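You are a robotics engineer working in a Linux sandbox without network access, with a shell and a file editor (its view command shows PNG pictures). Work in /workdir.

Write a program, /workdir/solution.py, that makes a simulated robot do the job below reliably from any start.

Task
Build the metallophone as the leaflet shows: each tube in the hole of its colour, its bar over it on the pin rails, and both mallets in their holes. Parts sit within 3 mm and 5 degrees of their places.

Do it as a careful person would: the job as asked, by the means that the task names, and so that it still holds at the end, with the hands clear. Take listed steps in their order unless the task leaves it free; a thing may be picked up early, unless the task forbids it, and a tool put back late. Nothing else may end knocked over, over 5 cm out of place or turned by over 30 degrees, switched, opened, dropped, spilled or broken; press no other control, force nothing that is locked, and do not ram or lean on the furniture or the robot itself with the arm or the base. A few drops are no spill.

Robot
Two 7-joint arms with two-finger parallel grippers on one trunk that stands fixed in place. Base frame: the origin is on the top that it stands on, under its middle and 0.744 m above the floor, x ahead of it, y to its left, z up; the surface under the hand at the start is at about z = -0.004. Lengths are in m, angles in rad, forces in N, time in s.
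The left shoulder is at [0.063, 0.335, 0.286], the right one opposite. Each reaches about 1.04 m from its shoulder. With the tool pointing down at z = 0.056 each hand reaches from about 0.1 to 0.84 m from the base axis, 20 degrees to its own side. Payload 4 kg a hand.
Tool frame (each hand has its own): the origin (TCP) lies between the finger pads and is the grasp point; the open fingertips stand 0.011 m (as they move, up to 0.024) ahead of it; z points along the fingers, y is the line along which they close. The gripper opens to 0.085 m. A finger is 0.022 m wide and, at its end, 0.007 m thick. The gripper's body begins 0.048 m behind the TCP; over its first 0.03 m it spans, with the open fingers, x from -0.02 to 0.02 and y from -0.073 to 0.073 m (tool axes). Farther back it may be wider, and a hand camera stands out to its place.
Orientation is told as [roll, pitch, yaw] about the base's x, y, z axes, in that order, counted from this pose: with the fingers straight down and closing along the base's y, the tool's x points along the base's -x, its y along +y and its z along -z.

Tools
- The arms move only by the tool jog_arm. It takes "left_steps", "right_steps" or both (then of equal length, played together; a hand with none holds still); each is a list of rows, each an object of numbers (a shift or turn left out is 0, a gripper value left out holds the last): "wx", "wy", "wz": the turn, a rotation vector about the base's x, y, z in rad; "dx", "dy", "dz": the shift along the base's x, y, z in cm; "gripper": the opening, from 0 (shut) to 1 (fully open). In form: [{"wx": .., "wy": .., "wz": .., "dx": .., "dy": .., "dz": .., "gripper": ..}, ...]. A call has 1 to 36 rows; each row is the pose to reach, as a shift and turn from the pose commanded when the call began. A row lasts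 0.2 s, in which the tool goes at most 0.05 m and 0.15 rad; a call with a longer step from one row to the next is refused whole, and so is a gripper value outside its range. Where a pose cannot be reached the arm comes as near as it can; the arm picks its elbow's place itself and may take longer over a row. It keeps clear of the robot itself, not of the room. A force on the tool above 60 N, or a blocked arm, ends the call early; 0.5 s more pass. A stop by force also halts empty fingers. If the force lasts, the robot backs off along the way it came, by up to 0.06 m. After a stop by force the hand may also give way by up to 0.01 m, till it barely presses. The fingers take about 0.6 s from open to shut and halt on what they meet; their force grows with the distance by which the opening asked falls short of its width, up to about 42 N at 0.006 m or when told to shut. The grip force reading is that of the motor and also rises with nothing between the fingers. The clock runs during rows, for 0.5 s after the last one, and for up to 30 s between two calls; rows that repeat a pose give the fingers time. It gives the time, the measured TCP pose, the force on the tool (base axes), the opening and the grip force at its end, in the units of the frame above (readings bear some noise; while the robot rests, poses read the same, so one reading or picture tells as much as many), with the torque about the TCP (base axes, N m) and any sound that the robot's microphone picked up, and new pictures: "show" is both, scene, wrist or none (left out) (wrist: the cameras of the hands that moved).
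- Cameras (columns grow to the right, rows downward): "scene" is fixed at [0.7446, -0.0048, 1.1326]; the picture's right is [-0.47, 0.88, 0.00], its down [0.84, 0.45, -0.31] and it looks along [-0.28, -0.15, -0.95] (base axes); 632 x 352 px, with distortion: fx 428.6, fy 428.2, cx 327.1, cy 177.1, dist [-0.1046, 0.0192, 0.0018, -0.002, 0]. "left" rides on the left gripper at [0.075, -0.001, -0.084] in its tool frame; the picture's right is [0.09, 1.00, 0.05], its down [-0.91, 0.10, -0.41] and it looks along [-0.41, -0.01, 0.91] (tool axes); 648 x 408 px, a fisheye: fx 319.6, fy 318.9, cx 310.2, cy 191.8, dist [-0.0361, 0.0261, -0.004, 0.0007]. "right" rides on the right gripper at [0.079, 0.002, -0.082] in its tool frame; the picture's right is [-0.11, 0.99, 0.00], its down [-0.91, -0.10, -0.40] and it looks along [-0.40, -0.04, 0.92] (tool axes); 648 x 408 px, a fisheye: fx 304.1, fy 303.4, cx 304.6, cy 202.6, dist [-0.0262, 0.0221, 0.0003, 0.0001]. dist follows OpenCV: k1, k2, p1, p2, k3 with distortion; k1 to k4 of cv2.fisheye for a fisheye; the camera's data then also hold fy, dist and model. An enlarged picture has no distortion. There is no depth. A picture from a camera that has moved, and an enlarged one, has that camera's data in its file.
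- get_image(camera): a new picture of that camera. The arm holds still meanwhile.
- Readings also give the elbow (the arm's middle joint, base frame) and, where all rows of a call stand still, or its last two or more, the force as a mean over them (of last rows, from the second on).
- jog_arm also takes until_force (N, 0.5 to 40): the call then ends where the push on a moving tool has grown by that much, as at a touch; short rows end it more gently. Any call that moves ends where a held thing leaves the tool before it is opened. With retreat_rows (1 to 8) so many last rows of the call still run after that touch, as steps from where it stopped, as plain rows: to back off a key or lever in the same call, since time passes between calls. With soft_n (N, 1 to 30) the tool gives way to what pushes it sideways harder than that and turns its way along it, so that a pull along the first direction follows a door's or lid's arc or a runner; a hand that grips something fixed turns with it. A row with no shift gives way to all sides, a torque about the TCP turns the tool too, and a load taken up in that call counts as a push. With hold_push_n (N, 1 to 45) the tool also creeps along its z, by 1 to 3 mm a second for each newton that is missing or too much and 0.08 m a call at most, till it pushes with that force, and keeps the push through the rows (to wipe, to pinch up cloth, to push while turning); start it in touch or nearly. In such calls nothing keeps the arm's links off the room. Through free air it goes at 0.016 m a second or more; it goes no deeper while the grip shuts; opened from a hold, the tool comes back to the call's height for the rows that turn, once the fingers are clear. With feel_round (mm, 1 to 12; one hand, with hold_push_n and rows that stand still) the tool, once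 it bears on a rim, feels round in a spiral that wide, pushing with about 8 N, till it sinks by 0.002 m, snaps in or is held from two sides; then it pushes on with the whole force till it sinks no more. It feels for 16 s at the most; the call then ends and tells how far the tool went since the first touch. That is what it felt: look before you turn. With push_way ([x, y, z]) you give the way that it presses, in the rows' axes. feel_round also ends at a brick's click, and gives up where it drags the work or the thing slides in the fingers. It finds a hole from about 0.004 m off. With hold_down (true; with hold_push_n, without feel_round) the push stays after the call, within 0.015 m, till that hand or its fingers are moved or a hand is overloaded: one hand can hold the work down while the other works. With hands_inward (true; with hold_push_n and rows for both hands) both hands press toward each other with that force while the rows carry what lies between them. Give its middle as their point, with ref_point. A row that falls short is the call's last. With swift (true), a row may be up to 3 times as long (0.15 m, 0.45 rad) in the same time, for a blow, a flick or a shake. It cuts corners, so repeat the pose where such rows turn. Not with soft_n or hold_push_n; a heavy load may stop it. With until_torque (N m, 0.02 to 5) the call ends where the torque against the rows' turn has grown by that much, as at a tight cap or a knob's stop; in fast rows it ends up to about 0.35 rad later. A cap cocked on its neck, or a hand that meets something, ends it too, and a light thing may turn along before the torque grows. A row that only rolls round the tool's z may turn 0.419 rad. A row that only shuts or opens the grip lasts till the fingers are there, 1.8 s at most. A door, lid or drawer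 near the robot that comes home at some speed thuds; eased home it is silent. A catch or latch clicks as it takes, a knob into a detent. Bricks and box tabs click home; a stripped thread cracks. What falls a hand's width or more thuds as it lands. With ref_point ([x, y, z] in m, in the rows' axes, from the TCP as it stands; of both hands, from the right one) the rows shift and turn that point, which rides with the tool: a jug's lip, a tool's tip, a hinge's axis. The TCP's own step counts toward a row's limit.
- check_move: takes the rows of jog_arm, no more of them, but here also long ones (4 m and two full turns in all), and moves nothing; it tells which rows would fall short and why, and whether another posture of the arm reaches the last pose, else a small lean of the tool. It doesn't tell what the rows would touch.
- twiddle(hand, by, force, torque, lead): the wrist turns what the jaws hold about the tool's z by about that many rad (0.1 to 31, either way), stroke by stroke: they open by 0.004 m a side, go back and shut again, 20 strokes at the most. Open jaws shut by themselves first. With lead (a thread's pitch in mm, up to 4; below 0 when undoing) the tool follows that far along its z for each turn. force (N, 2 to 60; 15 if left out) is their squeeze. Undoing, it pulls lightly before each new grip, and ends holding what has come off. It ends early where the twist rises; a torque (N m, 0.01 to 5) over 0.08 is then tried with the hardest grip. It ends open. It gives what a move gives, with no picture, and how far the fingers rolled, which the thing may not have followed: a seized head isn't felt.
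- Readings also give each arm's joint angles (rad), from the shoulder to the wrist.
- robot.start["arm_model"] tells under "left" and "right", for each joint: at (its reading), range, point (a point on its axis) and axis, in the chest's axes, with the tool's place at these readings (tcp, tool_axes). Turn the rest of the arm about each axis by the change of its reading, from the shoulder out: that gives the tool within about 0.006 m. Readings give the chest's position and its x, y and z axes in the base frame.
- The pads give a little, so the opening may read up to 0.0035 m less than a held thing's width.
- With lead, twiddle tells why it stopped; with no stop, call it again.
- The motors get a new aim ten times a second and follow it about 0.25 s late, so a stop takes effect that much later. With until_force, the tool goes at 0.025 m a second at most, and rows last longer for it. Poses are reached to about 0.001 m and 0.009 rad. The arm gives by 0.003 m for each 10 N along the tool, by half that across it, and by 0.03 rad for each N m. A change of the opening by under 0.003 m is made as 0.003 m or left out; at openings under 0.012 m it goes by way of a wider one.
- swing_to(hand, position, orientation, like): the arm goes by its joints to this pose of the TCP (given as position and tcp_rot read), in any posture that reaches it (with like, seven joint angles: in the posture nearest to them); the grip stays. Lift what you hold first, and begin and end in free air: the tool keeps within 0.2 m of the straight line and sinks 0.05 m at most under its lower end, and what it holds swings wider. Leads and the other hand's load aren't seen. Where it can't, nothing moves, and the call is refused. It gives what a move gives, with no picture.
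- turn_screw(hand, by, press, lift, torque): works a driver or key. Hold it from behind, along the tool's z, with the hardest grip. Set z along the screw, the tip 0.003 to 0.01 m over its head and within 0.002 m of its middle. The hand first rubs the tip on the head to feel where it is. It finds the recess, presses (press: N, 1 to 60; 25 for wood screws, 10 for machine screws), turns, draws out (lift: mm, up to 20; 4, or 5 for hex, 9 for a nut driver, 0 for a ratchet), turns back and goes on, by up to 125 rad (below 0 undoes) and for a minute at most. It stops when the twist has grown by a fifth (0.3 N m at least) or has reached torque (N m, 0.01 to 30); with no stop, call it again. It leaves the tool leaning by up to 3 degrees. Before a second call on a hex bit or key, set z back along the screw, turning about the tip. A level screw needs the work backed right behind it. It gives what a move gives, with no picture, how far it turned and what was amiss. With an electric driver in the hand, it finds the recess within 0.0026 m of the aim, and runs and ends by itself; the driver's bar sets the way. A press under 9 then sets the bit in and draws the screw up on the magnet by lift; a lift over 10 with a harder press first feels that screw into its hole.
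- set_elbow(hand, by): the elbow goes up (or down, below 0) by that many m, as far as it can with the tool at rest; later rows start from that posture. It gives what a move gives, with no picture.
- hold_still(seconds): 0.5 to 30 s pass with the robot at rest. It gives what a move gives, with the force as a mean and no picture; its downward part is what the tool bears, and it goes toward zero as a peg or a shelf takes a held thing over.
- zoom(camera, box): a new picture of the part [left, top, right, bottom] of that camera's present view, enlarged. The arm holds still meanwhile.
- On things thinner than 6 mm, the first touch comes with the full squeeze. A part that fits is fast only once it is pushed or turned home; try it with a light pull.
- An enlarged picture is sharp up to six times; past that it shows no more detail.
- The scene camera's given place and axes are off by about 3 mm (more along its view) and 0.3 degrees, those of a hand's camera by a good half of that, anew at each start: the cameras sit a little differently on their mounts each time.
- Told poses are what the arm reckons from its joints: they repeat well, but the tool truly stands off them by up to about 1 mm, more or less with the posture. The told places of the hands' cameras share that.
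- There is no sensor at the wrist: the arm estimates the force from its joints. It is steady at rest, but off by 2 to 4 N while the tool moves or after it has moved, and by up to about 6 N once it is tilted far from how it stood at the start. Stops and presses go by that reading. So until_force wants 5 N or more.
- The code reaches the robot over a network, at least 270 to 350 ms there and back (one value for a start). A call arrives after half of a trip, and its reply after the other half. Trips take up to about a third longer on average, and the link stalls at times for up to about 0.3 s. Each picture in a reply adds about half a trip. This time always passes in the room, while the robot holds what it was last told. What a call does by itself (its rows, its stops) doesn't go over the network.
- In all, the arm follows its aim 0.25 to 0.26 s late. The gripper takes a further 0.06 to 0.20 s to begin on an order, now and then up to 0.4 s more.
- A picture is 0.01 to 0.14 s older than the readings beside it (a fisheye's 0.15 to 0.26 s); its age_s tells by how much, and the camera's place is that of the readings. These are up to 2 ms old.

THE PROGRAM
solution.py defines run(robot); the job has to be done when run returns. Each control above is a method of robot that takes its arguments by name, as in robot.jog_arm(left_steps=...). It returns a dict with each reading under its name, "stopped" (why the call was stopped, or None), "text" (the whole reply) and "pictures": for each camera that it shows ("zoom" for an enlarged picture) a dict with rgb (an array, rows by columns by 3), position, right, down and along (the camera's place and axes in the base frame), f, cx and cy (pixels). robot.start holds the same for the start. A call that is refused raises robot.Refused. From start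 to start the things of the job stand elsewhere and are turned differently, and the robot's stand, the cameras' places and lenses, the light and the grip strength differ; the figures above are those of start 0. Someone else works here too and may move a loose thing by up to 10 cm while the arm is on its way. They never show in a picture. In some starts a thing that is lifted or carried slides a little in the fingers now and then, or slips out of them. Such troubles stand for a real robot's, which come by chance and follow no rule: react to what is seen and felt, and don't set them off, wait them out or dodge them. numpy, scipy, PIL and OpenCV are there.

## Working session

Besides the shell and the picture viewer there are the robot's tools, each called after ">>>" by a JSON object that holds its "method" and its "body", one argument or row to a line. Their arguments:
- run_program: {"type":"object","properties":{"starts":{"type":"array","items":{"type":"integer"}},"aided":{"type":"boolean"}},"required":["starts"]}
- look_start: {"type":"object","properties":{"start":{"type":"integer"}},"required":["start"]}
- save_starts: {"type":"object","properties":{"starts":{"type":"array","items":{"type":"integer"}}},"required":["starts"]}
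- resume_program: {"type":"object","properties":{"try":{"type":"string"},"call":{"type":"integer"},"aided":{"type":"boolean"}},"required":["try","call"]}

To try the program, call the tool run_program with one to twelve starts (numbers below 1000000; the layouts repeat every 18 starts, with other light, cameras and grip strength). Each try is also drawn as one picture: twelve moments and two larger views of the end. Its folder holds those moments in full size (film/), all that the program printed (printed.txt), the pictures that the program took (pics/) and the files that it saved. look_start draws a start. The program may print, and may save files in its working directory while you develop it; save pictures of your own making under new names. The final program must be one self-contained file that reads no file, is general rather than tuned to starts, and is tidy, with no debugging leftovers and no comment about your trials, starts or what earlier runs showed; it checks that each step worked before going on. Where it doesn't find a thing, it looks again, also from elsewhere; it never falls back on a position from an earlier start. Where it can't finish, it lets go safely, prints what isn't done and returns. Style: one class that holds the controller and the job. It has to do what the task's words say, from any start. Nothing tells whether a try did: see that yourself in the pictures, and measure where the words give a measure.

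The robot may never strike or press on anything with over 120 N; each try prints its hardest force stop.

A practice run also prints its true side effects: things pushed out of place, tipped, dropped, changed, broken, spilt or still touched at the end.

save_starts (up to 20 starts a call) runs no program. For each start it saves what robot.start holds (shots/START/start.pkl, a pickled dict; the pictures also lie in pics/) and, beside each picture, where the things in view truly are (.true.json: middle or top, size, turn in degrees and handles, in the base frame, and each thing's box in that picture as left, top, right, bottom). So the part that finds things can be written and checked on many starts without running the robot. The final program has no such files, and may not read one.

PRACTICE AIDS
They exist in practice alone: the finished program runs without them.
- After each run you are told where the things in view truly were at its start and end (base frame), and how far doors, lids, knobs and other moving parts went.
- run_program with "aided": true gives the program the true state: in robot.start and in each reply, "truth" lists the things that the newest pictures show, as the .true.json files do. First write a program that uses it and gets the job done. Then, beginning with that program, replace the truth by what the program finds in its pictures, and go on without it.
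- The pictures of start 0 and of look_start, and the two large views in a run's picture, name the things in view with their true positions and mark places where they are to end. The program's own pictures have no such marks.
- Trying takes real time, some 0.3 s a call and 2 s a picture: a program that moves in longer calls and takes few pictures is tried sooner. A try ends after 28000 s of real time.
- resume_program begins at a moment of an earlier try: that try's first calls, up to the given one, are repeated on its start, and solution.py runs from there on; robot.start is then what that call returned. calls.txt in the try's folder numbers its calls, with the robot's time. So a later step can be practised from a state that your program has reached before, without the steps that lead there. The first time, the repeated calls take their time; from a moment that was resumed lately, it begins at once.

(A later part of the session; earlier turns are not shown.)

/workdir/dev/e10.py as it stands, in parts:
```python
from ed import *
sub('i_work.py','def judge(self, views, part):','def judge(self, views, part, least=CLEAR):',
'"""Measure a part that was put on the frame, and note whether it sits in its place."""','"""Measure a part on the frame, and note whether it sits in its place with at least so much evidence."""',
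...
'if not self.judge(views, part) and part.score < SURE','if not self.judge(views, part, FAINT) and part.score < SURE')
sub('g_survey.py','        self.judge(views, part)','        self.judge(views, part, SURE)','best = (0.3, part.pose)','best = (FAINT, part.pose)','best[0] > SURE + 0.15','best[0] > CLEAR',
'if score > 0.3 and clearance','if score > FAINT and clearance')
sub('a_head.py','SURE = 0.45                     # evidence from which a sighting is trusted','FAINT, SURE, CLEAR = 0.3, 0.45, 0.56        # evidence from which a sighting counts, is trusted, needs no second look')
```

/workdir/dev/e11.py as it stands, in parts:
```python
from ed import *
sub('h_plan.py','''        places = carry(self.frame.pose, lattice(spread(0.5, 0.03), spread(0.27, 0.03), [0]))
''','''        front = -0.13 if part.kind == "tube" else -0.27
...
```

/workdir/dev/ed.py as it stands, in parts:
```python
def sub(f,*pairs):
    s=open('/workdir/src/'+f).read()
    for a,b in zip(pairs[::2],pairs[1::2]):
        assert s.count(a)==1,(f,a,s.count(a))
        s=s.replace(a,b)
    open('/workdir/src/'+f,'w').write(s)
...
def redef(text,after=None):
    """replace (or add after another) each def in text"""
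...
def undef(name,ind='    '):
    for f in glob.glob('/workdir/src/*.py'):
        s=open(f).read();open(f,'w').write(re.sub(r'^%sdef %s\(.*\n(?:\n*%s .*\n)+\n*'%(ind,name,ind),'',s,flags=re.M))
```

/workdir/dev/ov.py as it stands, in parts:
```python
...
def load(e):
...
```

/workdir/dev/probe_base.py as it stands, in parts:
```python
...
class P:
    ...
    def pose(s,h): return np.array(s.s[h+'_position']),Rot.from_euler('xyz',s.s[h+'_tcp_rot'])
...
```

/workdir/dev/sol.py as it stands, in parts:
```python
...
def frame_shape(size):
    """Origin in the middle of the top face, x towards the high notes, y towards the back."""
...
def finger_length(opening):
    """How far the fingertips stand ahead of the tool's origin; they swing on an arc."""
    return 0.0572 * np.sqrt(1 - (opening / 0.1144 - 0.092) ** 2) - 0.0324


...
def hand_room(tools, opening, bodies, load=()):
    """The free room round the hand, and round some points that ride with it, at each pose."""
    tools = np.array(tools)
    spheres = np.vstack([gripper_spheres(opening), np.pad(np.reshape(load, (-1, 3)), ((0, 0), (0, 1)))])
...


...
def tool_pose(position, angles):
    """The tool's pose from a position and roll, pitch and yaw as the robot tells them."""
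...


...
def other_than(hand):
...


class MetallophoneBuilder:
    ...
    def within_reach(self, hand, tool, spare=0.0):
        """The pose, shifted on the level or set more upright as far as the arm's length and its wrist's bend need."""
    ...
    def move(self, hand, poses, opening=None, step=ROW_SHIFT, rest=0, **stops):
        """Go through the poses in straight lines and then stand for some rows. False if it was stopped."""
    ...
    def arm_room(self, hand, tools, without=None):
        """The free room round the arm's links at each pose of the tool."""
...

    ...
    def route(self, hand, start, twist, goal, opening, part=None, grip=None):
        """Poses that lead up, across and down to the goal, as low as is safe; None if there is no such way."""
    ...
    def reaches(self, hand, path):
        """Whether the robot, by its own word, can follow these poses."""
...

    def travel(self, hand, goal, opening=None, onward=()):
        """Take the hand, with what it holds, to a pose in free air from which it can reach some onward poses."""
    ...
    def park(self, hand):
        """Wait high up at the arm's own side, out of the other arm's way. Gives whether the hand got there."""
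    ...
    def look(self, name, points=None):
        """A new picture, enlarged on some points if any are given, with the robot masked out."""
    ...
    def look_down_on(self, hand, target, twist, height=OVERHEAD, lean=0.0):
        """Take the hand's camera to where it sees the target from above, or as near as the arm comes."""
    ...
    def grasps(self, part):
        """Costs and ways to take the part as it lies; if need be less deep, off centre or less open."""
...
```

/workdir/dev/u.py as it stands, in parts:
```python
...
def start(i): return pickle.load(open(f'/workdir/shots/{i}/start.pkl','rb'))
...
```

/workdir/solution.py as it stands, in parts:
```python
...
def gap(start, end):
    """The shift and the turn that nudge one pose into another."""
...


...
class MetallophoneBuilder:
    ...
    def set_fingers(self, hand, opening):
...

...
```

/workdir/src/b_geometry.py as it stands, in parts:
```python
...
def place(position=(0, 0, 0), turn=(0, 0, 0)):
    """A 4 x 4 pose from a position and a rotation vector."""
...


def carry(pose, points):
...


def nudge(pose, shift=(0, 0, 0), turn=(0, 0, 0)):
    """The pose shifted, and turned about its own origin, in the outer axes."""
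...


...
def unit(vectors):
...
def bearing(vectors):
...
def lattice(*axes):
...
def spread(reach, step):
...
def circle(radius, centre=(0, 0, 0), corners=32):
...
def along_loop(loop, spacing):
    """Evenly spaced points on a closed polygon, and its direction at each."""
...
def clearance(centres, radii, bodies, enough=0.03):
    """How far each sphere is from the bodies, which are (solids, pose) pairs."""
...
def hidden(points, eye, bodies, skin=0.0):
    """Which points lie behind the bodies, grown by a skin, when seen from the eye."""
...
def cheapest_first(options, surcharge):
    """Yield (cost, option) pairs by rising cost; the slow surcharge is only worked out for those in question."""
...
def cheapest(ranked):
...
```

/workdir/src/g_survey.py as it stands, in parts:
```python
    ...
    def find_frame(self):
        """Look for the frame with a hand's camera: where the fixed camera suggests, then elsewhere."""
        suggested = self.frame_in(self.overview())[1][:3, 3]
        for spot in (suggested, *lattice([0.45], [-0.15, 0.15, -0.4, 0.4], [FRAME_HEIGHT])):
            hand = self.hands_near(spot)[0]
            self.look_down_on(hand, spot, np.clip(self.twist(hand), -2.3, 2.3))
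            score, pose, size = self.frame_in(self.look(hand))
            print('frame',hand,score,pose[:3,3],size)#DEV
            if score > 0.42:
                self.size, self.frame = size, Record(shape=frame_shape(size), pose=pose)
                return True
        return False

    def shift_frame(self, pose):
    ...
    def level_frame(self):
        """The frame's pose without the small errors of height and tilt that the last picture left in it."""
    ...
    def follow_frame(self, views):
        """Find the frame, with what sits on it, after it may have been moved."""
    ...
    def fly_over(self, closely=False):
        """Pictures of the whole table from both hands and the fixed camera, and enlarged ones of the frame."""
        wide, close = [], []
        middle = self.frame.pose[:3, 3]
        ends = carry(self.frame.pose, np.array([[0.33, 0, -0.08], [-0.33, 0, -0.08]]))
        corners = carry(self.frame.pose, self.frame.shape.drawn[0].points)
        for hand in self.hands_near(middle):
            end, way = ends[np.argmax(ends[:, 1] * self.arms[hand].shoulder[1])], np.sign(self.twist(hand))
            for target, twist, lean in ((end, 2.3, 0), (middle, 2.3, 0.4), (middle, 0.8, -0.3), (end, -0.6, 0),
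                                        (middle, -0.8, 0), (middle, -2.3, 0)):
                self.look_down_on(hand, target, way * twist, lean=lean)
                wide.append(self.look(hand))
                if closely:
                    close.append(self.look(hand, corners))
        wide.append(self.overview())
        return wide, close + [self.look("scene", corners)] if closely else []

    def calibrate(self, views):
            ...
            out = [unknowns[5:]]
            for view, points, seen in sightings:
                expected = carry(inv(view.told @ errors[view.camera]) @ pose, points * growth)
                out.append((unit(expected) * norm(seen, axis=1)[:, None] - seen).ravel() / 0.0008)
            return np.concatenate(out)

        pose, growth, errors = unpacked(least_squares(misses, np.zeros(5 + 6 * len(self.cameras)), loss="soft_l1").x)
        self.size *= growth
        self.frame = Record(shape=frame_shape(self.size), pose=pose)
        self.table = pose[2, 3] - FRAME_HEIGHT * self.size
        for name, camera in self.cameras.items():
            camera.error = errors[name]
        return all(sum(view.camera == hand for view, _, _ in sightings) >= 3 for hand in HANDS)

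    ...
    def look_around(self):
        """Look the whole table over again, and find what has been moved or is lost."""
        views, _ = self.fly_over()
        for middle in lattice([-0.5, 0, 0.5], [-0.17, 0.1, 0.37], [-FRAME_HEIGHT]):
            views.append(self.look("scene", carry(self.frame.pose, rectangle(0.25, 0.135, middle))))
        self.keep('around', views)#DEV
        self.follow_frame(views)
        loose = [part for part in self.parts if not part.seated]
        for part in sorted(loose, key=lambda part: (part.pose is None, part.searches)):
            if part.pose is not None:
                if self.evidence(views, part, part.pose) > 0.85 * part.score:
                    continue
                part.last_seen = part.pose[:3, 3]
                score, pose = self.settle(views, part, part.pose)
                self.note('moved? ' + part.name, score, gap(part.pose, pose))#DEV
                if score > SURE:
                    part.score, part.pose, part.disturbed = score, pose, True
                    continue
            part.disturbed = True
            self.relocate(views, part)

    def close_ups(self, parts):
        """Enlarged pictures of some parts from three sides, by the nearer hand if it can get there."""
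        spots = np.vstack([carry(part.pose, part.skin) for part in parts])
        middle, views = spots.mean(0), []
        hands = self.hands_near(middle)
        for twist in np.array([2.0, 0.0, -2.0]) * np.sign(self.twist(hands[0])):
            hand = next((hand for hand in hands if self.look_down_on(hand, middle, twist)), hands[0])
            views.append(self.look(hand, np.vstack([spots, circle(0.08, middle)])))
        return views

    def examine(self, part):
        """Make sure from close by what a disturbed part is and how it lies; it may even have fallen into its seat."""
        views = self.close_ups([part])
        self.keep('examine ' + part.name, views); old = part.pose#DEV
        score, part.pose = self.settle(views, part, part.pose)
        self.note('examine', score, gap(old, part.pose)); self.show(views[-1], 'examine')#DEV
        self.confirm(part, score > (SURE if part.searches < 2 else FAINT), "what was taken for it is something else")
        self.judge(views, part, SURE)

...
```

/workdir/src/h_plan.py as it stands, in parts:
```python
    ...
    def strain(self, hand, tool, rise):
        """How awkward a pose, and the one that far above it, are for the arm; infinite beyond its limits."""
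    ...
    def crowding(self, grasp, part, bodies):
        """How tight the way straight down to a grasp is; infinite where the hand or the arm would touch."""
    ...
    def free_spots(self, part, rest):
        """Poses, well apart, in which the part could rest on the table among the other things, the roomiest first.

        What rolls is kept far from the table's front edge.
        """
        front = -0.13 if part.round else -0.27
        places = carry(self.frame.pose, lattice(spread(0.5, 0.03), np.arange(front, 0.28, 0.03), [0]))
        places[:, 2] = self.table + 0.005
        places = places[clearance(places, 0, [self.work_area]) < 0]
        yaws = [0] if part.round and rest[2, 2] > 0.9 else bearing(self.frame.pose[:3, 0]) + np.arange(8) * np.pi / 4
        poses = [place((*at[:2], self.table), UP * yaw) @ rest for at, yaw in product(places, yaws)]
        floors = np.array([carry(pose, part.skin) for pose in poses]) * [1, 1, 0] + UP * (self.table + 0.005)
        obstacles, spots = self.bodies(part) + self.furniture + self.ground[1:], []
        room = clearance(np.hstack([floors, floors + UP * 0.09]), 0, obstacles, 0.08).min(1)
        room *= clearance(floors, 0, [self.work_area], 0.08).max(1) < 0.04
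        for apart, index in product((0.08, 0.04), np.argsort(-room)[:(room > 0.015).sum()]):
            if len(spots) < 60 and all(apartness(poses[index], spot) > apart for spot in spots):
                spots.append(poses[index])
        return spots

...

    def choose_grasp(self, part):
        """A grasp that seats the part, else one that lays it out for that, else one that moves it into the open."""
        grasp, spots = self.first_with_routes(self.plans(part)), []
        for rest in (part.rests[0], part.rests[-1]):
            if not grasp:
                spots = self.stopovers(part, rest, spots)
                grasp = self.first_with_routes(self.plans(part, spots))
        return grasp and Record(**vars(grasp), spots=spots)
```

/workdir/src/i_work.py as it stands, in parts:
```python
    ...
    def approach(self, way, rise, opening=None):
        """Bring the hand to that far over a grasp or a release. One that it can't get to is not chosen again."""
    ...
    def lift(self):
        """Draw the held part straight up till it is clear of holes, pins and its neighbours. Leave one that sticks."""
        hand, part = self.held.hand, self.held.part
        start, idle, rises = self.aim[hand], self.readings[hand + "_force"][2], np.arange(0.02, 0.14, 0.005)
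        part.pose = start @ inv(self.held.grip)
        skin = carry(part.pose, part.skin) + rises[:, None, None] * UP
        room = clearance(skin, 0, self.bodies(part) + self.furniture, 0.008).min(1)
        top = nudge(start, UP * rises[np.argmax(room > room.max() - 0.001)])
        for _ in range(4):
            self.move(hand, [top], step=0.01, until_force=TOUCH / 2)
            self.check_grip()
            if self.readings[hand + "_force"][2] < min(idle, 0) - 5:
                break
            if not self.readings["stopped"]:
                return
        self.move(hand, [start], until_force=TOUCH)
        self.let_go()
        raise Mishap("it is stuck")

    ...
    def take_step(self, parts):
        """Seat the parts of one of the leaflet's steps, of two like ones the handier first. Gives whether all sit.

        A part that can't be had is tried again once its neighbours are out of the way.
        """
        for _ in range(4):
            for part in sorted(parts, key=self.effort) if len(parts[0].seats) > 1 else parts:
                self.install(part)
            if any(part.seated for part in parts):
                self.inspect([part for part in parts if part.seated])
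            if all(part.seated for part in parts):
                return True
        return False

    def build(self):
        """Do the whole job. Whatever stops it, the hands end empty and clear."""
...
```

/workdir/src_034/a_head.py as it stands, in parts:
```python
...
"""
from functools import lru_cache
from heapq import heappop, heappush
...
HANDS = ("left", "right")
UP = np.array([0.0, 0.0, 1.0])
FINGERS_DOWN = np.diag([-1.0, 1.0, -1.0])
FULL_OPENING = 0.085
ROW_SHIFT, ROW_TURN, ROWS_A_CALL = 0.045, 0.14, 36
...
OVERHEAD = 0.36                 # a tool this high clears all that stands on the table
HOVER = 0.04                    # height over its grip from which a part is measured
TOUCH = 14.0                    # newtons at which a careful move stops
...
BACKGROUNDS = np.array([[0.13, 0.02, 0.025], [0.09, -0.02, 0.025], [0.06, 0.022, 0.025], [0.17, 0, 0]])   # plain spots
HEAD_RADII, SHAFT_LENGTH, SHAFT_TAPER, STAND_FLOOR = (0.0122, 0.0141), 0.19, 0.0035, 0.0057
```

View /workdir/v/s.png

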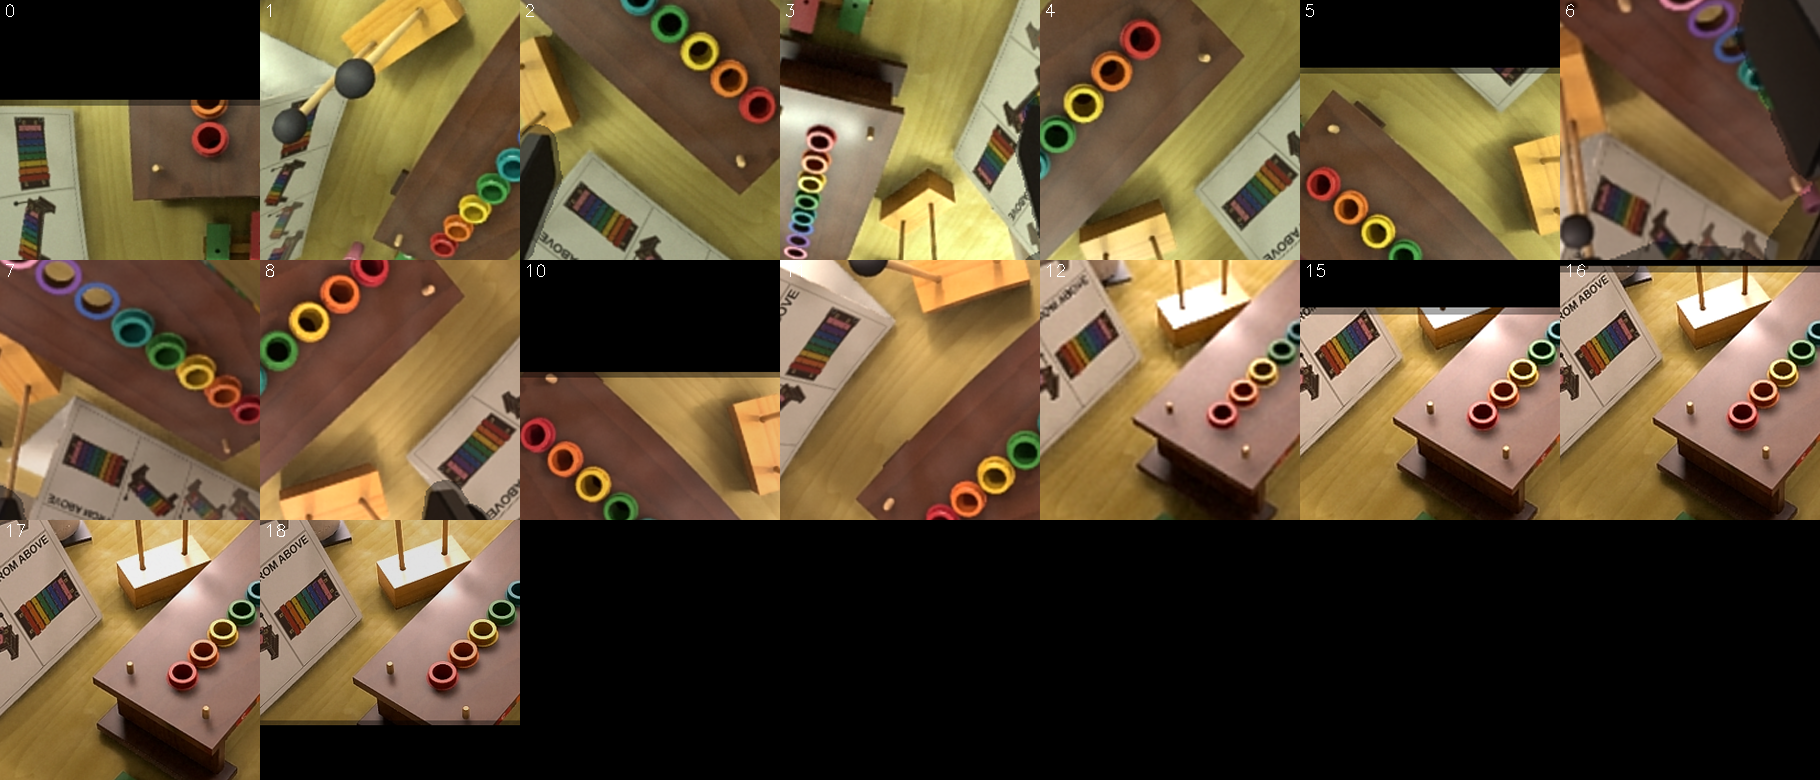

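```bash
cd /workdir/dev && cat > e.py <<'E'
from ed import *
redef('''
    def viewing_pose(self, hand, target, twist, lean=0.0, height=OVERHEAD):
        """The tool's pose from which the hand's camera sees the target, or the nearest to it that the arm reaches."""
        out = target - self.arms[hand].shoulder
        tool = tool_pose(np.r_[target[:2], height], (0, -lean, bearing(out) + np.pi + twist))
        camera = tool @ self.cameras[hand].mount
        ray = camera[:3, :3] @ [0, -0.15, 1]
        tool[:3, 3] += target - camera[:3, 3] - ray * (target[2] - camera[2, 3]) / ray[2]
        tool[0, 3] = max(tool[0, 3], 0.2 + 0.3 * max(tool[0, 2], 0))
        return self.within_reach(hand, tool, 0.025)

    def visit(self, hand, goal):
        """Take the open hand to a pose, if need be by way of its parking place. Gives whether it got there."""
        self.park(other_than(hand))
        return self.travel(hand, goal, FULL_OPENING) or self.park(hand) and self.travel(hand, goal, FULL_OPENING)
''','overview')
undef('look_down_on')
sub('g_survey.py',
'self.look_down_on(hand, spot, np.clip(self.twist(hand), -2.3, 2.3))','self.visit(hand, self.viewing_pose(hand, spot, np.clip(self.twist(hand), -2.3, 2.3)))',
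'self.look_down_on(hand, target, way * twist, lean=lean)','self.visit(hand, self.viewing_pose(hand, target, way * twist, lean))',
'self.look_down_on(hand, middle, twist))','self.visit(hand, self.viewing_pose(hand, middle, twist)))',
'''        self.keep('around', views)#DEV
        self.follow_frame(views)
        loose = [part for part in self.parts if not part.seated]
''','''        self.follow_frame(views)
        loose = [part for part in self.parts if not part.seated]
        if any(part.pose is None and part.searches > 1 for part in loose):
            views += self.peer_at(carry(self.frame.pose, BENEATH * self.size))
        self.keep('around', views)#DEV
''',
'''        views = self.close_ups([part])
        self.keep('examine''','''        views, skin = self.close_ups([part]), carry(part.pose, part.skin)
        if hidden(skin, skin[0] + 10 * UP, self.bodies(part)).mean() > 0.5:
            views += self.peer_at(skin, part)
        self.keep('examine''',
'''        self.frame = Record(shape=frame_shape(self.size), pose=pose)''','''        self.frame = Record(shape=frame_shape(self.size), pose=pose, home=pose[:3, 3])''')
redef('''
    def peer_at(self, points, part=None):
        """Enlarged pictures of some covered points, from low down and from the sides on which least is in the way."""
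        middle, bodies, options, views = points.mean(0), self.bodies(part) + self.furniture, [], []
        for hand, twist, stance in product(HANDS, spread(2.6, 0.2), ((0.85, 0.13), (0.6, 0.24))):
            tool = self.viewing_pose(hand, middle, twist, *stance)
            if self.strain(hand, tool, HOVER) < np.inf and self.room(hand, [tool], FULL_OPENING)[0] > 0.02:
                eye = carry(tool, self.cameras[hand].mount[:3, 3])
                options.append((hidden(points, eye, bodies).mean(), hand, tool, eye))
        for _, hand, tool, eye in sorted(options, key=first_item):
            if len(views) < 4 and all(norm(eye - view.pose[:3, 3]) > 0.15 for view in views) and self.visit(hand, tool):
                views.append(self.look(hand, np.vstack([points, circle(0.08, middle)])))
        return views
''','close_ups')
sub('a_head.py','HEAD_RADII, SHAFT','''BENEATH = np.mgrid[-0.13:0.13:9j, -0.07:0.07:5j, -0.1:-0.05:2j].reshape(3, -1).T     # the space under the frame's top
HEAD_RADII, SHAFT''')
redef('''
    def elbow_room(self, part, poses):
        """How much room there is round the part at each of some poses on the table; none outside the work area."""
        floors = np.array([carry(pose, part.skin) for pose in poses]) * [1, 1, 0] + UP * (self.table + 0.005)
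        obstacles = self.bodies(part) + self.furniture + self.ground[1:]
        room = clearance(np.hstack([floors, floors + UP * 0.09]), 0, obstacles, 0.08).min(1)
        return room * (clearance(floors, 0, [self.work_area], 0.08).max(1) < 0.04)
''','effort')
sub('h_plan.py','''        floors = np.array([carry(pose, part.skin) for pose in poses]) * [1, 1, 0] + UP * (self.table + 0.005)
        obstacles, spots = self.bodies(part) + self.furniture + self.ground[1:], []
        room = clearance(np.hstack([floors, floors + UP * 0.09]), 0, obstacles, 0.08).min(1)
        room *= clearance(floors, 0, [self.work_area], 0.08).max(1) < 0.04
''','''        room, spots = self.elbow_room(part, poses), []
''')
redef('''
    def choose_shove(self, thing, points, shifts):
        """A way to push a thing, which some points span, with shut fingers by one of some (cost, shift) pairs."""
        def surcharge(shove):
            tools = [nudge(shove.tool, -unit(shove.shift) * back + UP * rise)
                     for rise, back in lattice([0, 0.015, 0.03], np.arange(50) * 0.004)]
            shove.tool = tools[np.argmax(hand_room(tools, PINCH, own).reshape(3, -1).min(0) > 0.004)]
            cost = 0
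            for share in np.linspace(0, 1, 6):
                station = Record(**{**vars(shove), "tool": nudge(shove.tool, share * shove.shift)})
                cost += self.strain(shove.hand, station.tool, HOVER) if cost < np.inf else 0
                cost += self.crowding(station, thing, others) if cost < np.inf else 0
            hand, over = shove.hand, nudge(shove.tool, UP * HOVER)
            return cost / 12 if cost < np.inf and self.route(hand, self.aim[hand], self.twist(hand), over, PINCH) else np.inf

        own = self.bodies(built=[True]) if thing is self.frame else [(thing.shape.solids, thing.pose)]
        others, options = self.bodies(built=[False]) if thing is self.frame else self.bodies(thing), []
        for lean, yaw, twist in lattice([0, 0.45, 0.9], np.arange(12) * np.pi / 6, np.arange(4) * np.pi / 2):
            tool = tool_pose(points.mean(0), (0, lean, yaw)) @ place(-UP * finger_length(PINCH), UP * twist)
            tool[2, 3] += points[:, 2].min() - points[:, 2].mean() + 0.002 + 0.012 * np.sin(lean)
            options += [(cost + lean, Record(hand=hand, tool=tool, opening=PINCH, shift=shift))
                        for (cost, shift), hand in product(shifts, HANDS) if lean or not twist]
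        return cheapest(cheapest_first(options, surcharge))

    def escapes(self, part):
        """Costs and shifts that take the part along the table into the open, past all other things."""
        shifts = np.vstack([circle(length, corners=18) for length in (0.05, 0.1)])
        shares = np.linspace(0, 1, 11)[:, None, None, None]
        room = clearance(carry(part.pose, part.core) + shares * shifts[:, None], 0,
                         self.bodies(part) + self.furniture + self.ground[1:], 0.016).min(2)
        open_ways = shifts[room.min(0) > room[0] - 0.004]
        before, *after = self.elbow_room(part, [part.pose, *(nudge(part.pose, shift) for shift in open_ways)])
        return [(-20 * gain, shift) for gain, shift in zip(np.array(after) - before, open_ways) if gain > 0.01]
''','choose_grasp')
redef('''
    def shove(self, thing, points, shifts):
        """Push a thing along the table, if there is a way to. Gives whether there was."""
        shove = self.choose_shove(thing, points, shifts)
        print('  !! shove', thing is self.frame, shove and (shove.hand, shove.shift, shove.tool[:3, 2]))#DEV
        if shove:
            hand, way = shove.hand, unit(shove.shift)
            self.approach(shove, HOVER, PINCH)
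            if self.move(hand, [shove.tool], until_force=TOUCH):
                self.move(hand, [nudge(shove.tool, shove.shift + 0.006 * way)], step=0.005, until_force=TOUCH)
            self.move(hand, [nudge(self.aim[hand], UP * rise - 0.006 * way) for rise in (0, HOVER)], step=0.01)
        return bool(shove)

    def shove_frame(self, shift):
        """Push the frame by its edge, unless that would run it into something other than a loose rail."""
        plate = carry(self.frame.pose, self.frame.shape.solids[0].points)
        feet = carry(self.frame.pose, np.vstack([one.points for one in self.frame.shape.solids[-4:]]))
        rails = [part for part in self.parts if part.kind == "rail" and not part.seated]
        obstacles = self.bodies(*rails, built=[False]) + self.furniture
        if (clearance(np.vstack([along_loop(plate[4:], 0.01), feet]) + shift, 0, obstacles).min() > 0.01
                and self.shove(self.frame, plate, [(0, shift)])):
            self.shift_frame(nudge(self.frame.pose, shift))
            self.look_around()

    def make_room(self, part):
        """Push a part that no hand can take into the open, or else push the frame away from over it."""
        skin, frame = carry(part.pose, part.skin), self.level_frame()
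        along, across, up = carry(inv(frame), skin.mean(0))
        shift = -0.04 * np.sign(across) * frame[:3, 1]
        if (not self.shove(part, skin, self.escapes(part)) and abs(along) < 0.15 and abs(across) < 0.11 and up < 0
                and norm(frame[:3, 3] + shift - self.frame.home) < 0.1):
            self.shove_frame(shift)

    def restore_frame(self):
        """Push the frame back to where it stood, if it has been moved."""
        for _ in range(3):
            across = self.level_frame()[:3, 1]
            off = (self.frame.home - self.frame.pose[:3, 3]) @ across
            if abs(off) > 0.025:
                with suppress(Mishap):
                    self.shove_frame(off * across)
''','abandon')
sub('i_work.py','''            if not grasp:
                part.last_seen, part.pose = part.pose[:3, 3], None
''','''            if not grasp:
                part.last_seen = part.pose[:3, 3]
                try:
                    if part.searches > 2:
                        self.make_room(part)
                finally:
                    part.pose = None
''','''        for _ in range(4):
            for part in sorted''','''        for _ in range(4):
            for part in sorted''','''            if all(part.seated for part in parts):
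                return True
        return False
''','''            if all(part.seated for part in parts):
                break
        self.restore_frame()
        return all(part.seated for part in parts)
''')
sub('a_head.py','FULL_OPENING = 0.085','FULL_OPENING, PINCH = 0.085, 0.002','from functools','from contextlib import suppress\nfrom functools')
E
python3 e.py && ./mk.sh && cat > t87.py <<'E'
from k2 import *
from multiprocessing import Pool
def one(st):
    t=time.time()
    if st==184:
        b,V=pickle.load(open('/tmp/under.pkl','rb'));o=[]
        for sg in(1,-1):
            s=b.choose_shove(b.frame,carry(b.frame.pose,b.frame.shape.solids[0].points),[(0,b.level_frame()[:3,1]*.04*sg)])
            o.append(s and(s.hand,(inv(b.frame.pose)@s.tool)[:3].T.round(3).tolist()))
        return st,o,time.time()-t
    b=pickle.load(open(f'/tmp/c_{st}.pkl','rb'));p=b.P[b.label[8:]]
    E=b.escapes(p);s=b.choose_shove(p,carry(p.pose,p.skin),E)
    return st,[(round(float(c),1),e[:2].round(2).tolist()) for c,e in E],s and(s.hand,s.shift,s.tool[:3].T.round(3).tolist()),time.time()-t
for r in Pool(2).map(one,[184,186,189,191],1): print(r)
E
python3 t87.py
```

```text
2126 solution.py
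(184, [('left', [[0.018, 1.0, 0.0], [1.0, -0.018, 0.0], [0.0, 0.0, -1.0], [0.0, -0.1, 0.014]]), ('left', [[-0.484, 0.875, 0.0], [0.875, 0.484, 0.0], [0.0, 0.0, -1.0], [0.0, 0.1, 0.014]])], 1.0908207893371582)
(186, [], None, 0.08502364158630371)
(189, [(-0.3, [0.1, 0.0])], None, 6.327686071395874)
(191, [(-0.6, [0.05, 0.0]), (-0.3, [0.05, 0.02]), (-0.7, [0.05, -0.02])], None, 9.075733184814453)
```

```bash
cd /workdir/dev && cat > t88.py <<'E'
from k2 import *
from multiprocessing import Pool
def one(st):
    b=pickle.load(open(f'/tmp/c_{st}.pkl','rb'));p=b.P[b.label[8:]];pts=carry(p.pose,p.skin);own=[(p.shape.solids,p.pose)];R=[]
    for az in range(0,360,20):
      way=np.array([np.cos(np.radians(az)),np.sin(np.radians(az)),0]);best=[]
      for lean, yaw, twist in lattice([0, 0.45, 0.9,1.15], np.arange(12) * np.pi / 6, np.arange(4) * np.pi / 2):
        tool = tool_pose(pts.mean(0), (0, lean, yaw)) @ place(-UP * finger_length(PINCH), UP * twist)
        tool[2, 3] += pts[:, 2].min() - pts[:, 2].mean() + 0.002 + 0.012 * np.sin(lean)
        tools = [nudge(tool, -way * back + UP * rise) for rise, back in lattice([0, 0.015, 0.03], np.arange(30) * 0.004)]
        tool=tools[np.argmax(hand_room(tools, PINCH, own).reshape(3, -1).min(0) > 0.004)]
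        for h in HANDS:
            if b.strain(h,tool,HOVER)<np.inf:
                col=[nudge(tool,UP*r+way*s) for r in(0,.04,.08,.12) for s in(0,.025,.05)]
                best.append((round(1000*hand_room(col,PINCH,b.bodies(p)+b.furniture+[b.arms[h].neighbour]).min()),round(1000*b.arm_room(h,[tool,nudge(tool,UP*.25)],p).min()),h,float(lean),round(np.degrees(yaw))))
      best=[x for x in best if x[1]>5]
      R.append((az,max(best) if best else None,(1000*b.elbow_room(p,[nudge(p.pose,way*l) for l in(0,.05,.1)])).astype(int).tolist(),(1000*clearance(carry(p.pose,p.core)+np.array([0,.02,.05,.1])[:,None,None]*way,0,b.bodies(p)+b.furniture).min(1)).astype(int).tolist()))
    return st,carry(p.pose,p.core)[[0,-1]],'\n'.join(str(r) for r in R if min(r[3][:3])>r[3][0]-8)
for r in Pool(2).map(one,[186,189,191],1): print(*r)
E
python3 t88.py
```

```text
186 [[ 0.6329 -0.2835  0.0051]
 [ 0.5884 -0.2706  0.0026]] (220, (-9, 18, 'right', 0.9, 240), [-3, -5, 4], [13, 14, 10, 21])
(240, (-7, 18, 'right', 0.9, 240), [-3, 0, 23], [13, 21, 27, 30])
(260, (16, 30, 'right', 0.9, 270), [-3, -4, 5], [13, 18, 24, 30])
(280, (16, 30, 'right', 0.9, 270), [-3, -4, -5], [13, 12, 8, 10])
(340, (-10, 30, 'right', 0.9, 270), [-3, -4, -4], [13, 14, 7, -1])
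189 [[-0.0455 -0.067   0.0145]
 [ 0.004  -0.0679  0.0106]] (0, (12, 30, 'right', 1.15, 240), [0, 0, 16], [13, 13, 13, 30])
(160, (14, 30, 'right', 1.15, 210), [0, 0, 0], [13, 9, 12, 30])
(180, (10, 30, 'right', 1.15, 210), [0, 0, 0], [13, 15, 27, 30])
(200, (10, 30, 'right', 1.15, 210), [0, 0, 0], [13, 22, 30, 30])
(220, (10, 30, 'right', 1.15, 210), [0, 0, 0], [13, 27, 30, 30])
(240, (-25, 30, 'right', 0.9, 0), [0, 0, 0], [13, 30, 30, 30])
(260, (-25, 30, 'right', 0.9, 0), [0, 0, 0], [13, 30, 30, 30])
(280, (-19, 30, 'right', 1.15, 180), [0, 0, 0], [13, 30, 30, 30])
(300, (-12, 30, 'right', 1.15, 210), [0, 0, 0], [13, 30, 30, 30])
(320, (-1, 30, 'right', 1.15, 240), [0, 0, 0], [13, 26, 30, 18])
(340, (13, 30, 'right', 1.15, 240), [0, 0, 2], [13, 20, 30, 20])
191 [[0.0903 0.2671 0.0111]
 [0.141  0.288  0.0082]] (0, (-12, 30, 'left', 1.15, 210), [0, 27, -4], [14, 25, 30, 5])
(20, (1, 30, 'left', 1.15, 210), [0, 16, 9], [14, 19, 30, 30])
(40, (4, 30, 'right', 0.45, 300), [0, 3, 7], [14, 12, 20, 17])
(200, (1, 30, 'left', 1.15, 210), [0, 0, 0], [14, 13, 12, 22])
(220, (2, 30, 'left', 0.9, 60), [0, 0, 0], [14, 20, 29, 30])
(240, (2, 30, 'left', 0.9, 60), [0, 0, 0], [14, 26, 30, 30])
(260, (1, 30, 'left', 0.9, 60), [0, 0, 0], [14, 30, 30, 30])
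(280, (-8, 30, 'left', 0.9, 60), [0, 0, 0], [14, 30, 30, 30])
(300, (-13, 30, 'left', 0.9, 30), [0, 0, 0], [14, 30, 30, 17])
(320, (-20, 30, 'left', 0.9, 30), [0, 0, -5], [14, 30, 30, 5])
(340, (-28, 30, 'left', 1.15, 210), [0, 36, 5], [14, 30, 30, 18])
```

```bash
cd /workdir/dev && cat > t89.py <<'E'
from k2 import *
from multiprocessing import Pool
def one(st):
    b=pickle.load(open(f'/tmp/c_{st}.pkl','rb'));p=b.P[b.label[8:]]
    for h in p.shape.holds: h.pitch=1.2
    if st==186: b.P['purple tube'].pose=None
    R=[]
    for c,g in b.grasps(p):
        if hand_room([g.tool],g.opening,b.ground[:1])[0]>.0008:
            col=[nudge(g.tool,UP*r) for r in np.arange(0,.125,.012)]
            R.append((round(1000*hand_room(col,g.opening,b.bodies(p)+b.furniture+[b.arms[g.hand].neighbour]).min()),round(1000*hand_room(col,g.opening,b.furniture[:2]).min()),g.hand,round(g.width*1000),round(g.opening*1000),g.tool[:3,2].round(2).tolist()))
    R.sort(reverse=True);return st,'\n'.join(map(str,R[:60:12]))
for r in Pool(2).map(one,[186,189,191],1): print(*r)
E
python3 t89.py
```

```text
186 (19, 30, 'right', 29, 39, [-0.44, -0.11, -0.89])
(16, 30, 'right', 29, 39, [-0.37, 0.11, -0.92])
(13, 30, 'right', 29, 39, [-0.44, -0.11, -0.89])
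(13, 30, 'right', 29, 34, [-0.26, -0.18, -0.95])
(13, 30, 'right', 29, 34, [-0.44, -0.11, -0.89])
189 (10, 10, 'left', 64, 74, [-0.06, 0.39, -0.92])
(6, 6, 'right', 31, 36, [0.74, 0.3, -0.6])
(6, 6, 'left', 31, 41, [-0.36, 0.48, -0.8])
(5, 5, 'left', 64, 74, [-0.06, 0.39, -0.92])
(4, 4, 'right', 31, 36, [0.74, 0.3, -0.6])
191 (13, 14, 'left', 26, 31, [-0.6, -0.01, -0.8])
(9, 14, 'right', 26, 31, [-0.45, 0.08, -0.89])
(9, 9, 'left', 26, 36, [-0.6, -0.01, -0.8])
(7, 12, 'right', 26, 31, [-0.36, -0.15, -0.92])
(6, 11, 'right', 26, 31, [-0.45, 0.08, -0.89])
```

```bash
cd /workdir/dev && cat > e.py <<'E'
from ed import *
for n in('elbow_room','escapes','choose_shove','shove','make_room'): undef(n)
sub('h_plan.py','''        room, spots = self.elbow_room(part, poses), []
''','''        floors = np.array([carry(pose, part.skin) for pose in poses]) * [1, 1, 0] + UP * (self.table + 0.005)
        obstacles, spots = self.bodies(part) + self.furniture + self.ground[1:], []
        room = clearance(np.hstack([floors, floors + UP * 0.09]), 0, obstacles, 0.08).min(1)
        room *= clearance(floors, 0, [self.work_area], 0.08).max(1) < 0.04
''')
redef('''
    def shoves(self, shift):
        """Ways to push the frame so far by the middle of its edge, with shut fingers, cheapest first."""
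        def surcharge(shove):
            stations = [Record(**{**vars(shove), "tool": nudge(shove.tool, share * shift)}) for share in (0, 0.5, 1)]
            return max(self.strain(one.hand, one.tool, HOVER) + self.crowding(one, None, self.bodies(built=[False]))
                       for one in stations)

        options = []
        for lean, yaw in lattice(spread(0.4, 0.4), bearing(shift) + np.arange(12) * np.pi / 6):
            tool = tool_pose(self.frame.pose[:3, 3] - UP * 0.008, (0, lean, yaw)) @ place(-UP * finger_length(SHUT))
            tools = [nudge(tool, -unit(shift) * back) for back in np.arange(0.07, 0.13, 0.001)]
            tool = tools[np.argmax(hand_room(tools, SHUT, self.bodies(built=[True])) > 0.005)]
            options += [(0, Record(hand=hand, tool=tool, opening=SHUT)) for hand in HANDS]
        return cheapest_first(options, surcharge)
''','choose_grasp')
redef('''
    def shove_frame(self, shift):
        """Push the frame along the table, unless that would run it into something other than a loose rail."""
        plate, *others = self.frame.shape.solids
        rim = carry(self.frame.pose, np.vstack([along_loop(plate.points[4:], 0.01)[0], *(one.points for one in others)]))
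        obstacles = self.bodies(*(part for part in self.parts if part.kind == "rail"), built=[False]) + self.furniture
        shove = cheapest(self.shoves(shift))
        print('  !! shove', shift, shove and (shove.hand, shove.tool[:3, 2]), clearance(rim + shift, 0, obstacles).min())#DEV
        if shove and clearance(rim + shift, 0, obstacles).min() > 0.003:
            hand, play = shove.hand, 0.005 * unit(shift)
            if (self.visit(hand, nudge(shove.tool, UP * HOVER), SHUT) and self.set_fingers(hand, SHUT)):
                self.move(hand, [shove.tool, nudge(shove.tool, shift + play)], step=0.004, until_force=1.5 * TOUCH)
                self.shift_frame(nudge(self.frame.pose, (gap(shove.tool, self.tool(hand))[0] - play) * [1, 1, 0]))
                self.move(hand, [nudge(self.aim[hand], UP * rise - play) for rise in (0, HOVER)], step=0.01)
                self.look_around()

    def uncover(self, part):
        """If the part is under the frame, push the frame a little way off it."""
        frame = self.level_frame()
        along, across, up = carry(inv(frame) @ part.pose, part.skin.mean(0))
        shift = -0.04 * np.sign(across) * frame[:3, 1]
        if abs(along) < 0.15 and abs(across) < 0.11 and up < 0 and norm(frame[:3, 3] + shift - self.frame.home) < 0.1:
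            self.shove_frame(shift)

    def restore_frame(self):
        """Push the frame back to where it stood, if it has been moved."""
        for _ in range(3):
            across = self.level_frame()[:3, 1]
            off = (self.frame.home - self.frame.pose[:3, 3]) @ across
            if abs(off) > 0.025:
                self.shove_frame(off * across)
''','abandon')
sub('i_work.py','''                try:
                    if part.searches > 2:
                        self.make_room(part)
                finally:
                    part.pose = None
''','''                if part.searches > 2:
                    self.uncover(part)
                part.pose = None
''','''if (self.visit(hand, nudge(shove.tool, UP * HOVER), SHUT) and self.set_fingers(hand, SHUT)):''','''if self.visit(hand, nudge(shove.tool, UP * HOVER), SHUT):''')
redef('''
    def visit(self, hand, goal, opening=FULL_OPENING):
        """Take the empty hand to a pose, if need be by way of its parking place. Gives whether it got there."""
        self.park(other_than(hand))
        return self.travel(hand, goal, opening) or self.park(hand) and self.travel(hand, goal, opening)
''')
sub('a_head.py','FULL_OPENING, PINCH = 0.085, 0.002','FULL_OPENING, SHUT = 0.085, 0.002','from contextlib import suppress\n','')
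E
python3 e.py && tail -5 ../src/h_plan.py && cat > res.py <<'E'
# ---- resume: take what the start held from a saved start
import glob as _glob
_init = MetallophoneBuilder.__init__
def _resumed(self, robot):
    now = robot.start; robot.start = _pickle.load(open(f'/workdir/shots/{_START}/start.pkl', 'rb'))
    _init(self, robot)
    self.readings.update(robot.hold_still(seconds=0.5)); self.aim = {hand: self.tool(hand) for hand in HANDS}
MetallophoneBuilder.__init__ = _resumed
E
./mk.sh; (echo "_START = 184; PARTS_A_STEP = (8, 2)"; cat res.py) >> ../solution.py; grep -n get_image ../runs/031_start184/calls.txt | sed -n '26,30p'
```

```text
            tools = [nudge(tool, -unit(shift) * back) for back in np.arange(0.07, 0.13, 0.001)]
            tool = tools[np.argmax(hand_room(tools, SHUT, self.bodies(built=[True])) > 0.005)]
            options += [(0, Record(hand=hand, tool=tool, opening=SHUT)) for hand in HANDS]
        return cheapest_first(options, surcharge)

2091 solution.py
232:232 463.2 s get_image
236:236 470.1 s get_image
239:239 476.6 s get_image
251:251 515.3 s get_image
254:254 519.1 s get_image
```

```bash
cd /workdir/dev && cat > e.py <<'E'
from ed import *
sub('i_work.py','''step=0.01)
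                self.look_around()
''','''step=0.01)
''','''                self.shove_frame(off * across)
''','''                self.shove_frame(off * across)
                self.look_around()
''')
E
python3 e.py; ./mk.sh; (echo "_START = 184; PARTS_A_STEP = (8, 2)"; cat res.py) >> ../solution.py
```

```text
2091 solution.py
```

>>> {"method": "resume_program", "body": {
  "try": "031_start184",
  "call": 239
}}

```text
start 184: the program ran to its end; ended at 3512 s after 1335 calls; force stops 0; side effects: none; picture: runs/038_start184/film.png
truly, at the start (base frame, m): red resonator tube middle [0.424, -0.472, 0.037], turned 101.0 degrees; red tone bar middle [0.615, -0.406, 0.009], turned 29.0 degrees; orange resonator tube middle [0.148, -0.063, 0.033], turned 167.0 degrees; orange tone bar middle [0.231, 0.108, 0.009], turned -149.0 degrees; yellow resonator tube middle [0.108, 0.201, 0.028], turned 145.0 degrees; yellow tone bar middle [0.665, -0.376, 0.009], turned -151.0 degrees; green resonator tube middle [0.185, -0.027, 0.026], turned 124.0 degrees; green tone bar middle [0.568, -0.438, 0.009], turned -151.0 degrees; teal resonator tube middle [0.61, -0.538, 0.023], turned 93.0 degrees; teal tone bar middle [0.373, 0.213, 0.009], turned 52.0 degrees; blue resonator tube middle [0.36, -0.313, 0.02], turned 74.0 degrees; blue tone bar middle [0.278, 0.147, 0.009], turned -150.0 degrees; purple resonator tube middle [0.115, 0.011, 0.017], turned 133.0 degrees; purple tone bar middle [0.329, 0.173, 0.009], turned 39.0 degrees; pink resonator tube middle [0.528, -0.535, 0.016], turned 111.0 degrees; pink tone bar middle [0.716, -0.338, 0.009], turned -156.0 degrees
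truly, at the end (base frame, m): red resonator tube middle [0.479, -0.287, 0.067], turned 117.0 degrees; red tone bar middle [0.615, -0.406, 0.009], turned 29.0 degrees; orange resonator tube middle [0.461, -0.252, 0.072], turned 89.0 degrees; orange tone bar middle [0.231, 0.108, 0.009], turned -149.0 degrees; yellow resonator tube middle [0.442, -0.219, 0.076], turned 43.0 degrees; yellow tone bar middle [0.665, -0.376, 0.009], turned -151.0 degrees; green resonator tube middle [0.425, -0.183, 0.078], turned 149.0 degrees; green tone bar middle [0.568, -0.438, 0.009], turned -151.0 degrees; teal resonator tube middle [0.406, -0.148, 0.081], turned 146.0 degrees; teal tone bar middle [0.373, 0.213, 0.009], turned 52.0 degrees; blue resonator tube middle [0.389, -0.114, 0.084], turned 68.0 degrees; blue tone bar middle [0.278, 0.147, 0.009], turned -150.0 degrees; purple resonator tube middle [0.371, -0.08, 0.088], turned 82.0 degrees; purple tone bar middle [0.329, 0.173, 0.009], turned 39.0 degrees; pink resonator tube middle [0.353, -0.045, 0.089], turned 157.0 degrees; pink tone bar middle [0.716, -0.338, 0.009], turned -156.0 degrees
```

```bash
cd /workdir; grep -E '!!|^[a-z]+ (tube|rail)|found|Not done|built|CRASH|Error|moved|examine' runs/038_start184/printed.txt | grep -v 'mishap at' | cut -c1-150 | head -90
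```

```text
   found [0.0, 0.0, 0.0, 0.0, 0.0, 0.34, 0.49, 0.61, 0.58, 0.56, 0.65, 0.55, 0.73, 0.6, 0.59, 0.61, 0.64, 0.72, 0.59, 0.58]
   !! follow 0.69 [0.2, 0.1, -0.1] [0, 0, 1]
   moved? blue tube 0.00 [-11.7, 12.6, -12.7] [702, -950, -176]
   found blue tube 0.34 (array([0.2784, 0.1498, 0.0158]), array([-0.5585, -0.0534, -0.8278]))
   moved? pink tube 0.44 [-8.5, -3.7, -22.4] [2941, 579, -794]
   found pink tube 0.59 (array([ 0.3871, -0.7502,  0.0333]), array([-0.2925,  0.9537, -0.0704]))
   moved? first rail 0.00 [0.3, 3.3, 3.6] [25, -3, 2]
   found first rail 0.3 (array([ 0.5266, -0.0984,  0.0036]), array([ 0., -0.,  1.]))
   moved? second rail 0.21 [1.9, 1.3, 2.2] [-50, 91, 0]
   found second rail 0.3 (array([ 0.6072, -0.0894,  0.0036]), array([0., 0., 1.]))
   moved? red bar 0.63 [2.2, -0.9, -6.4] [125, -169, -1]
   moved? yellow bar 0.73 [2.4, 0.0, -6.9] [-90, 215, 3]
   moved? green bar 0.53 [2.1, -1.9, -6.3] [132, -173, -7]
   moved? pink bar 0.72 [2.4, 2.1, -9.4] [24, 10, -2]
   moved? first mallet 0.52 [-6.0, -2.5, -5.2] [19, -10, 95]
   found orange tube 0.63 (array([ 0.4624, -0.2532,  0.1051]), array([-0.0098,  0.2427,  0.9701]))
   found yellow tube 0.72 (array([ 0.4417, -0.22  ,  0.1031]), array([ 0.0174, -0.0039,  0.9998]))
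   found green tube 0.68 (array([ 0.4216, -0.187 ,  0.1045]), array([-0.0127, -0.0044,  0.9999]))
   found teal tube 0.67 (array([ 0.4012, -0.1522,  0.1035]), array([0.0108, 0.0198, 0.9997]))
   found red tube 0.7 (array([ 0.4818, -0.2863,  0.1053]), array([ 0.0659, -0.0157,  0.9977]))
   examine 0.62 [-0.3, -1.1, 0.4] [-109, -31, 50]
   examine 0.63 [-1.3, -0.3, 0.2] [73, 285, -193]
   examine 0.69 [-0.9, 0.3, 1.4] [-18, -1, -150]
   examine 0.60 [-0.3, -0.4, 1.1] [23, 34, 313]
   examine 0.56 [-0.6, -0.7, 2.1] [-12, 20, -179]
   examine 0.00 [-3.8, -1.9, -5.8] [366, 34, 4]
blue tube: what was taken for it is something else
   !! follow 0.72 [-0.0, 0.0, -0.0] [0, 0, -1]
   found blue tube 0.4 (array([0.2573, 0.1832, 0.0185]), array([-0.    ,  0.9566, -0.2915]))
   examine 0.20 [26.2, -42.6, -2.7] [143, -410, 2897]
blue tube: what was taken for it is something else
   !! follow 0.71 [-0.1, -0.2, -0.1] [0, 0, 0]
   moved? first mallet 0.49 [4.1, -1.2, 3.2] [-1, 0, 61]
   found blue tube 0.57 (array([ 0.3648, -0.2111,  0.0408]), array([-0.0035, -0.0001,  1.    ]))
   examine 0.60 [-0.1, -0.4, 0.3] [-4, -2, -69]
blue tube None 1407.8 430 None
blue tube: neither hand can take it
purple tube right 1407.8 430 (0, 0.031, -1.0)
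   examine 0.00 [17.6, 1.0, -12.9] [279, -394, 62]
pink tube: what was taken for it is something else
   !! follow 0.69 [-0.5, -1.6, -0.1] [0, 0, -2]
   found pink tube 0.59 (array([ 0.3874, -0.7501,  0.0338]), array([-0.2923,  0.9536, -0.0718]))
   found blue tube 0.61 (array([ 0.3646, -0.2111,  0.0405]), array([-0.0057, -0.0032,  1.    ]))
   examine 0.00 [16.7, 0.8, -11.8] [268, -383, 64]
pink tube: what was taken for it is something else
   !! follow 0.69 [0.0, 0.1, -0.1] [0, 0, 1]
   found pink tube 0.59 (array([ 0.3867, -0.7504,  0.034 ]), array([-0.2867,  0.9554, -0.0702]))
   examine 0.00 [14.2, -2.3, -15.1] [226, -60, 88]
pink tube: what was taken for it is something else
   examine 0.63 [0.3, 0.4, 0.1] [-3, -2, 118]
blue tube None 2060.6 714 None
blue tube: neither hand can take it
   !! follow 0.70 [0.3, 0.1, -0.1] [0, 0, -1]
   found pink tube 0.59 (array([ 0.3861, -0.7507,  0.0333]), array([-0.2977,  0.9519, -0.0728]))
   found blue tube 0.58 (array([ 0.3646, -0.2111,  0.0405]), array([0.0014, 0.0058, 1.    ]))
   examine 0.60 [0.4, 0.6, -0.4] [-6, -1, 66]
blue tube None 2315.2 815 None
  !! shove [ 0.0343  0.0206 -0.    ] ('left', array([ 0.,  0., -1.])) 0.03
blue tube: neither hand can take it
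   !! follow 0.70 [0.5, -2.4, -0.1] [0, 0, -73]
   found blue tube 0.65 (array([ 0.3646, -0.2113,  0.0405]), array([-0.0026,  0.0096,  1.    ]))
   examine 0.80 [0.1, -0.5, 0.9] [3, -5, 18]
blue tube left 2535.4 904 (0, 0.031, -0.98)
blue tube: it has turned in the fingers
blue tube: it does not show clearly in the fingers
blue tube: it does not show clearly in the fingers
   examine 0.00 [-1.1, -6.5, -17.2] [-89, -112, 127]
blue tube: what was taken for it is something else
   examine 0.00 [9.6, -4.2, -18.6] [318, -239, 53]
pink tube: what was taken for it is something else
   !! follow 0.70 [-0.1, -3.1, -0.1] [0, 0, 2]
   moved? first rail 0.49 [1.2, 2.3, 0.1] [-16, 24, -3]
   moved? second mallet 0.51 [0.7, 2.3, -0.2] [-31, 41, 46]
   found pink tube 0.4 (array([ 0.5168, -0.5397,  0.0134]), array([ 0.1141,  0.5667, -0.816 ]))
   found blue tube 0.41 (array([ 0.2557, -0.1144,  0.011 ]), array([0.0256, 0.9968, 0.0752]))
   examine 0.76 [10.1, 4.1, 20.0] [-2900, -596, 938]
pink tube right 2937.7 1075 (0, 0.031, -1.0)
   examine 0.53 [-1.5, 1.7, 0.1] [78, -11, 15]
blue tube left 3018.1 1116 (13, 0.025, -1.0)
   examine 0.65 [0.2, -1.7, 0.3] [-170, 16, 8]
blue tube right 3107.4 1141 (12, 0.031, -0.83)
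   examine 0.77 [1.3, -0.5, -2.3] [-3, 19, 58]
blue tube left 3191.8 1166 (0, 0.031, -1.0)
  !! shove [-0.0327 -0.0166  0.    ] ('left', array([ 0.,  0., -1.])) 0.02315651669290614
   !! follow 0.68 [-0.5, -0.9, -0.1] [0, 0, 8]
   examine 0.81 [1.0, 0.8, 2.7] [-4, 5, -2]
second rail right 3394.2 1272 (0, 0.016, -1.0)
   examine 0.79 [0.3, -0.6, 0.8] [15, -25, -2]
first rail right 3441.3 1299 (0, 0.016, -0.96)
The metallophone is built.
```

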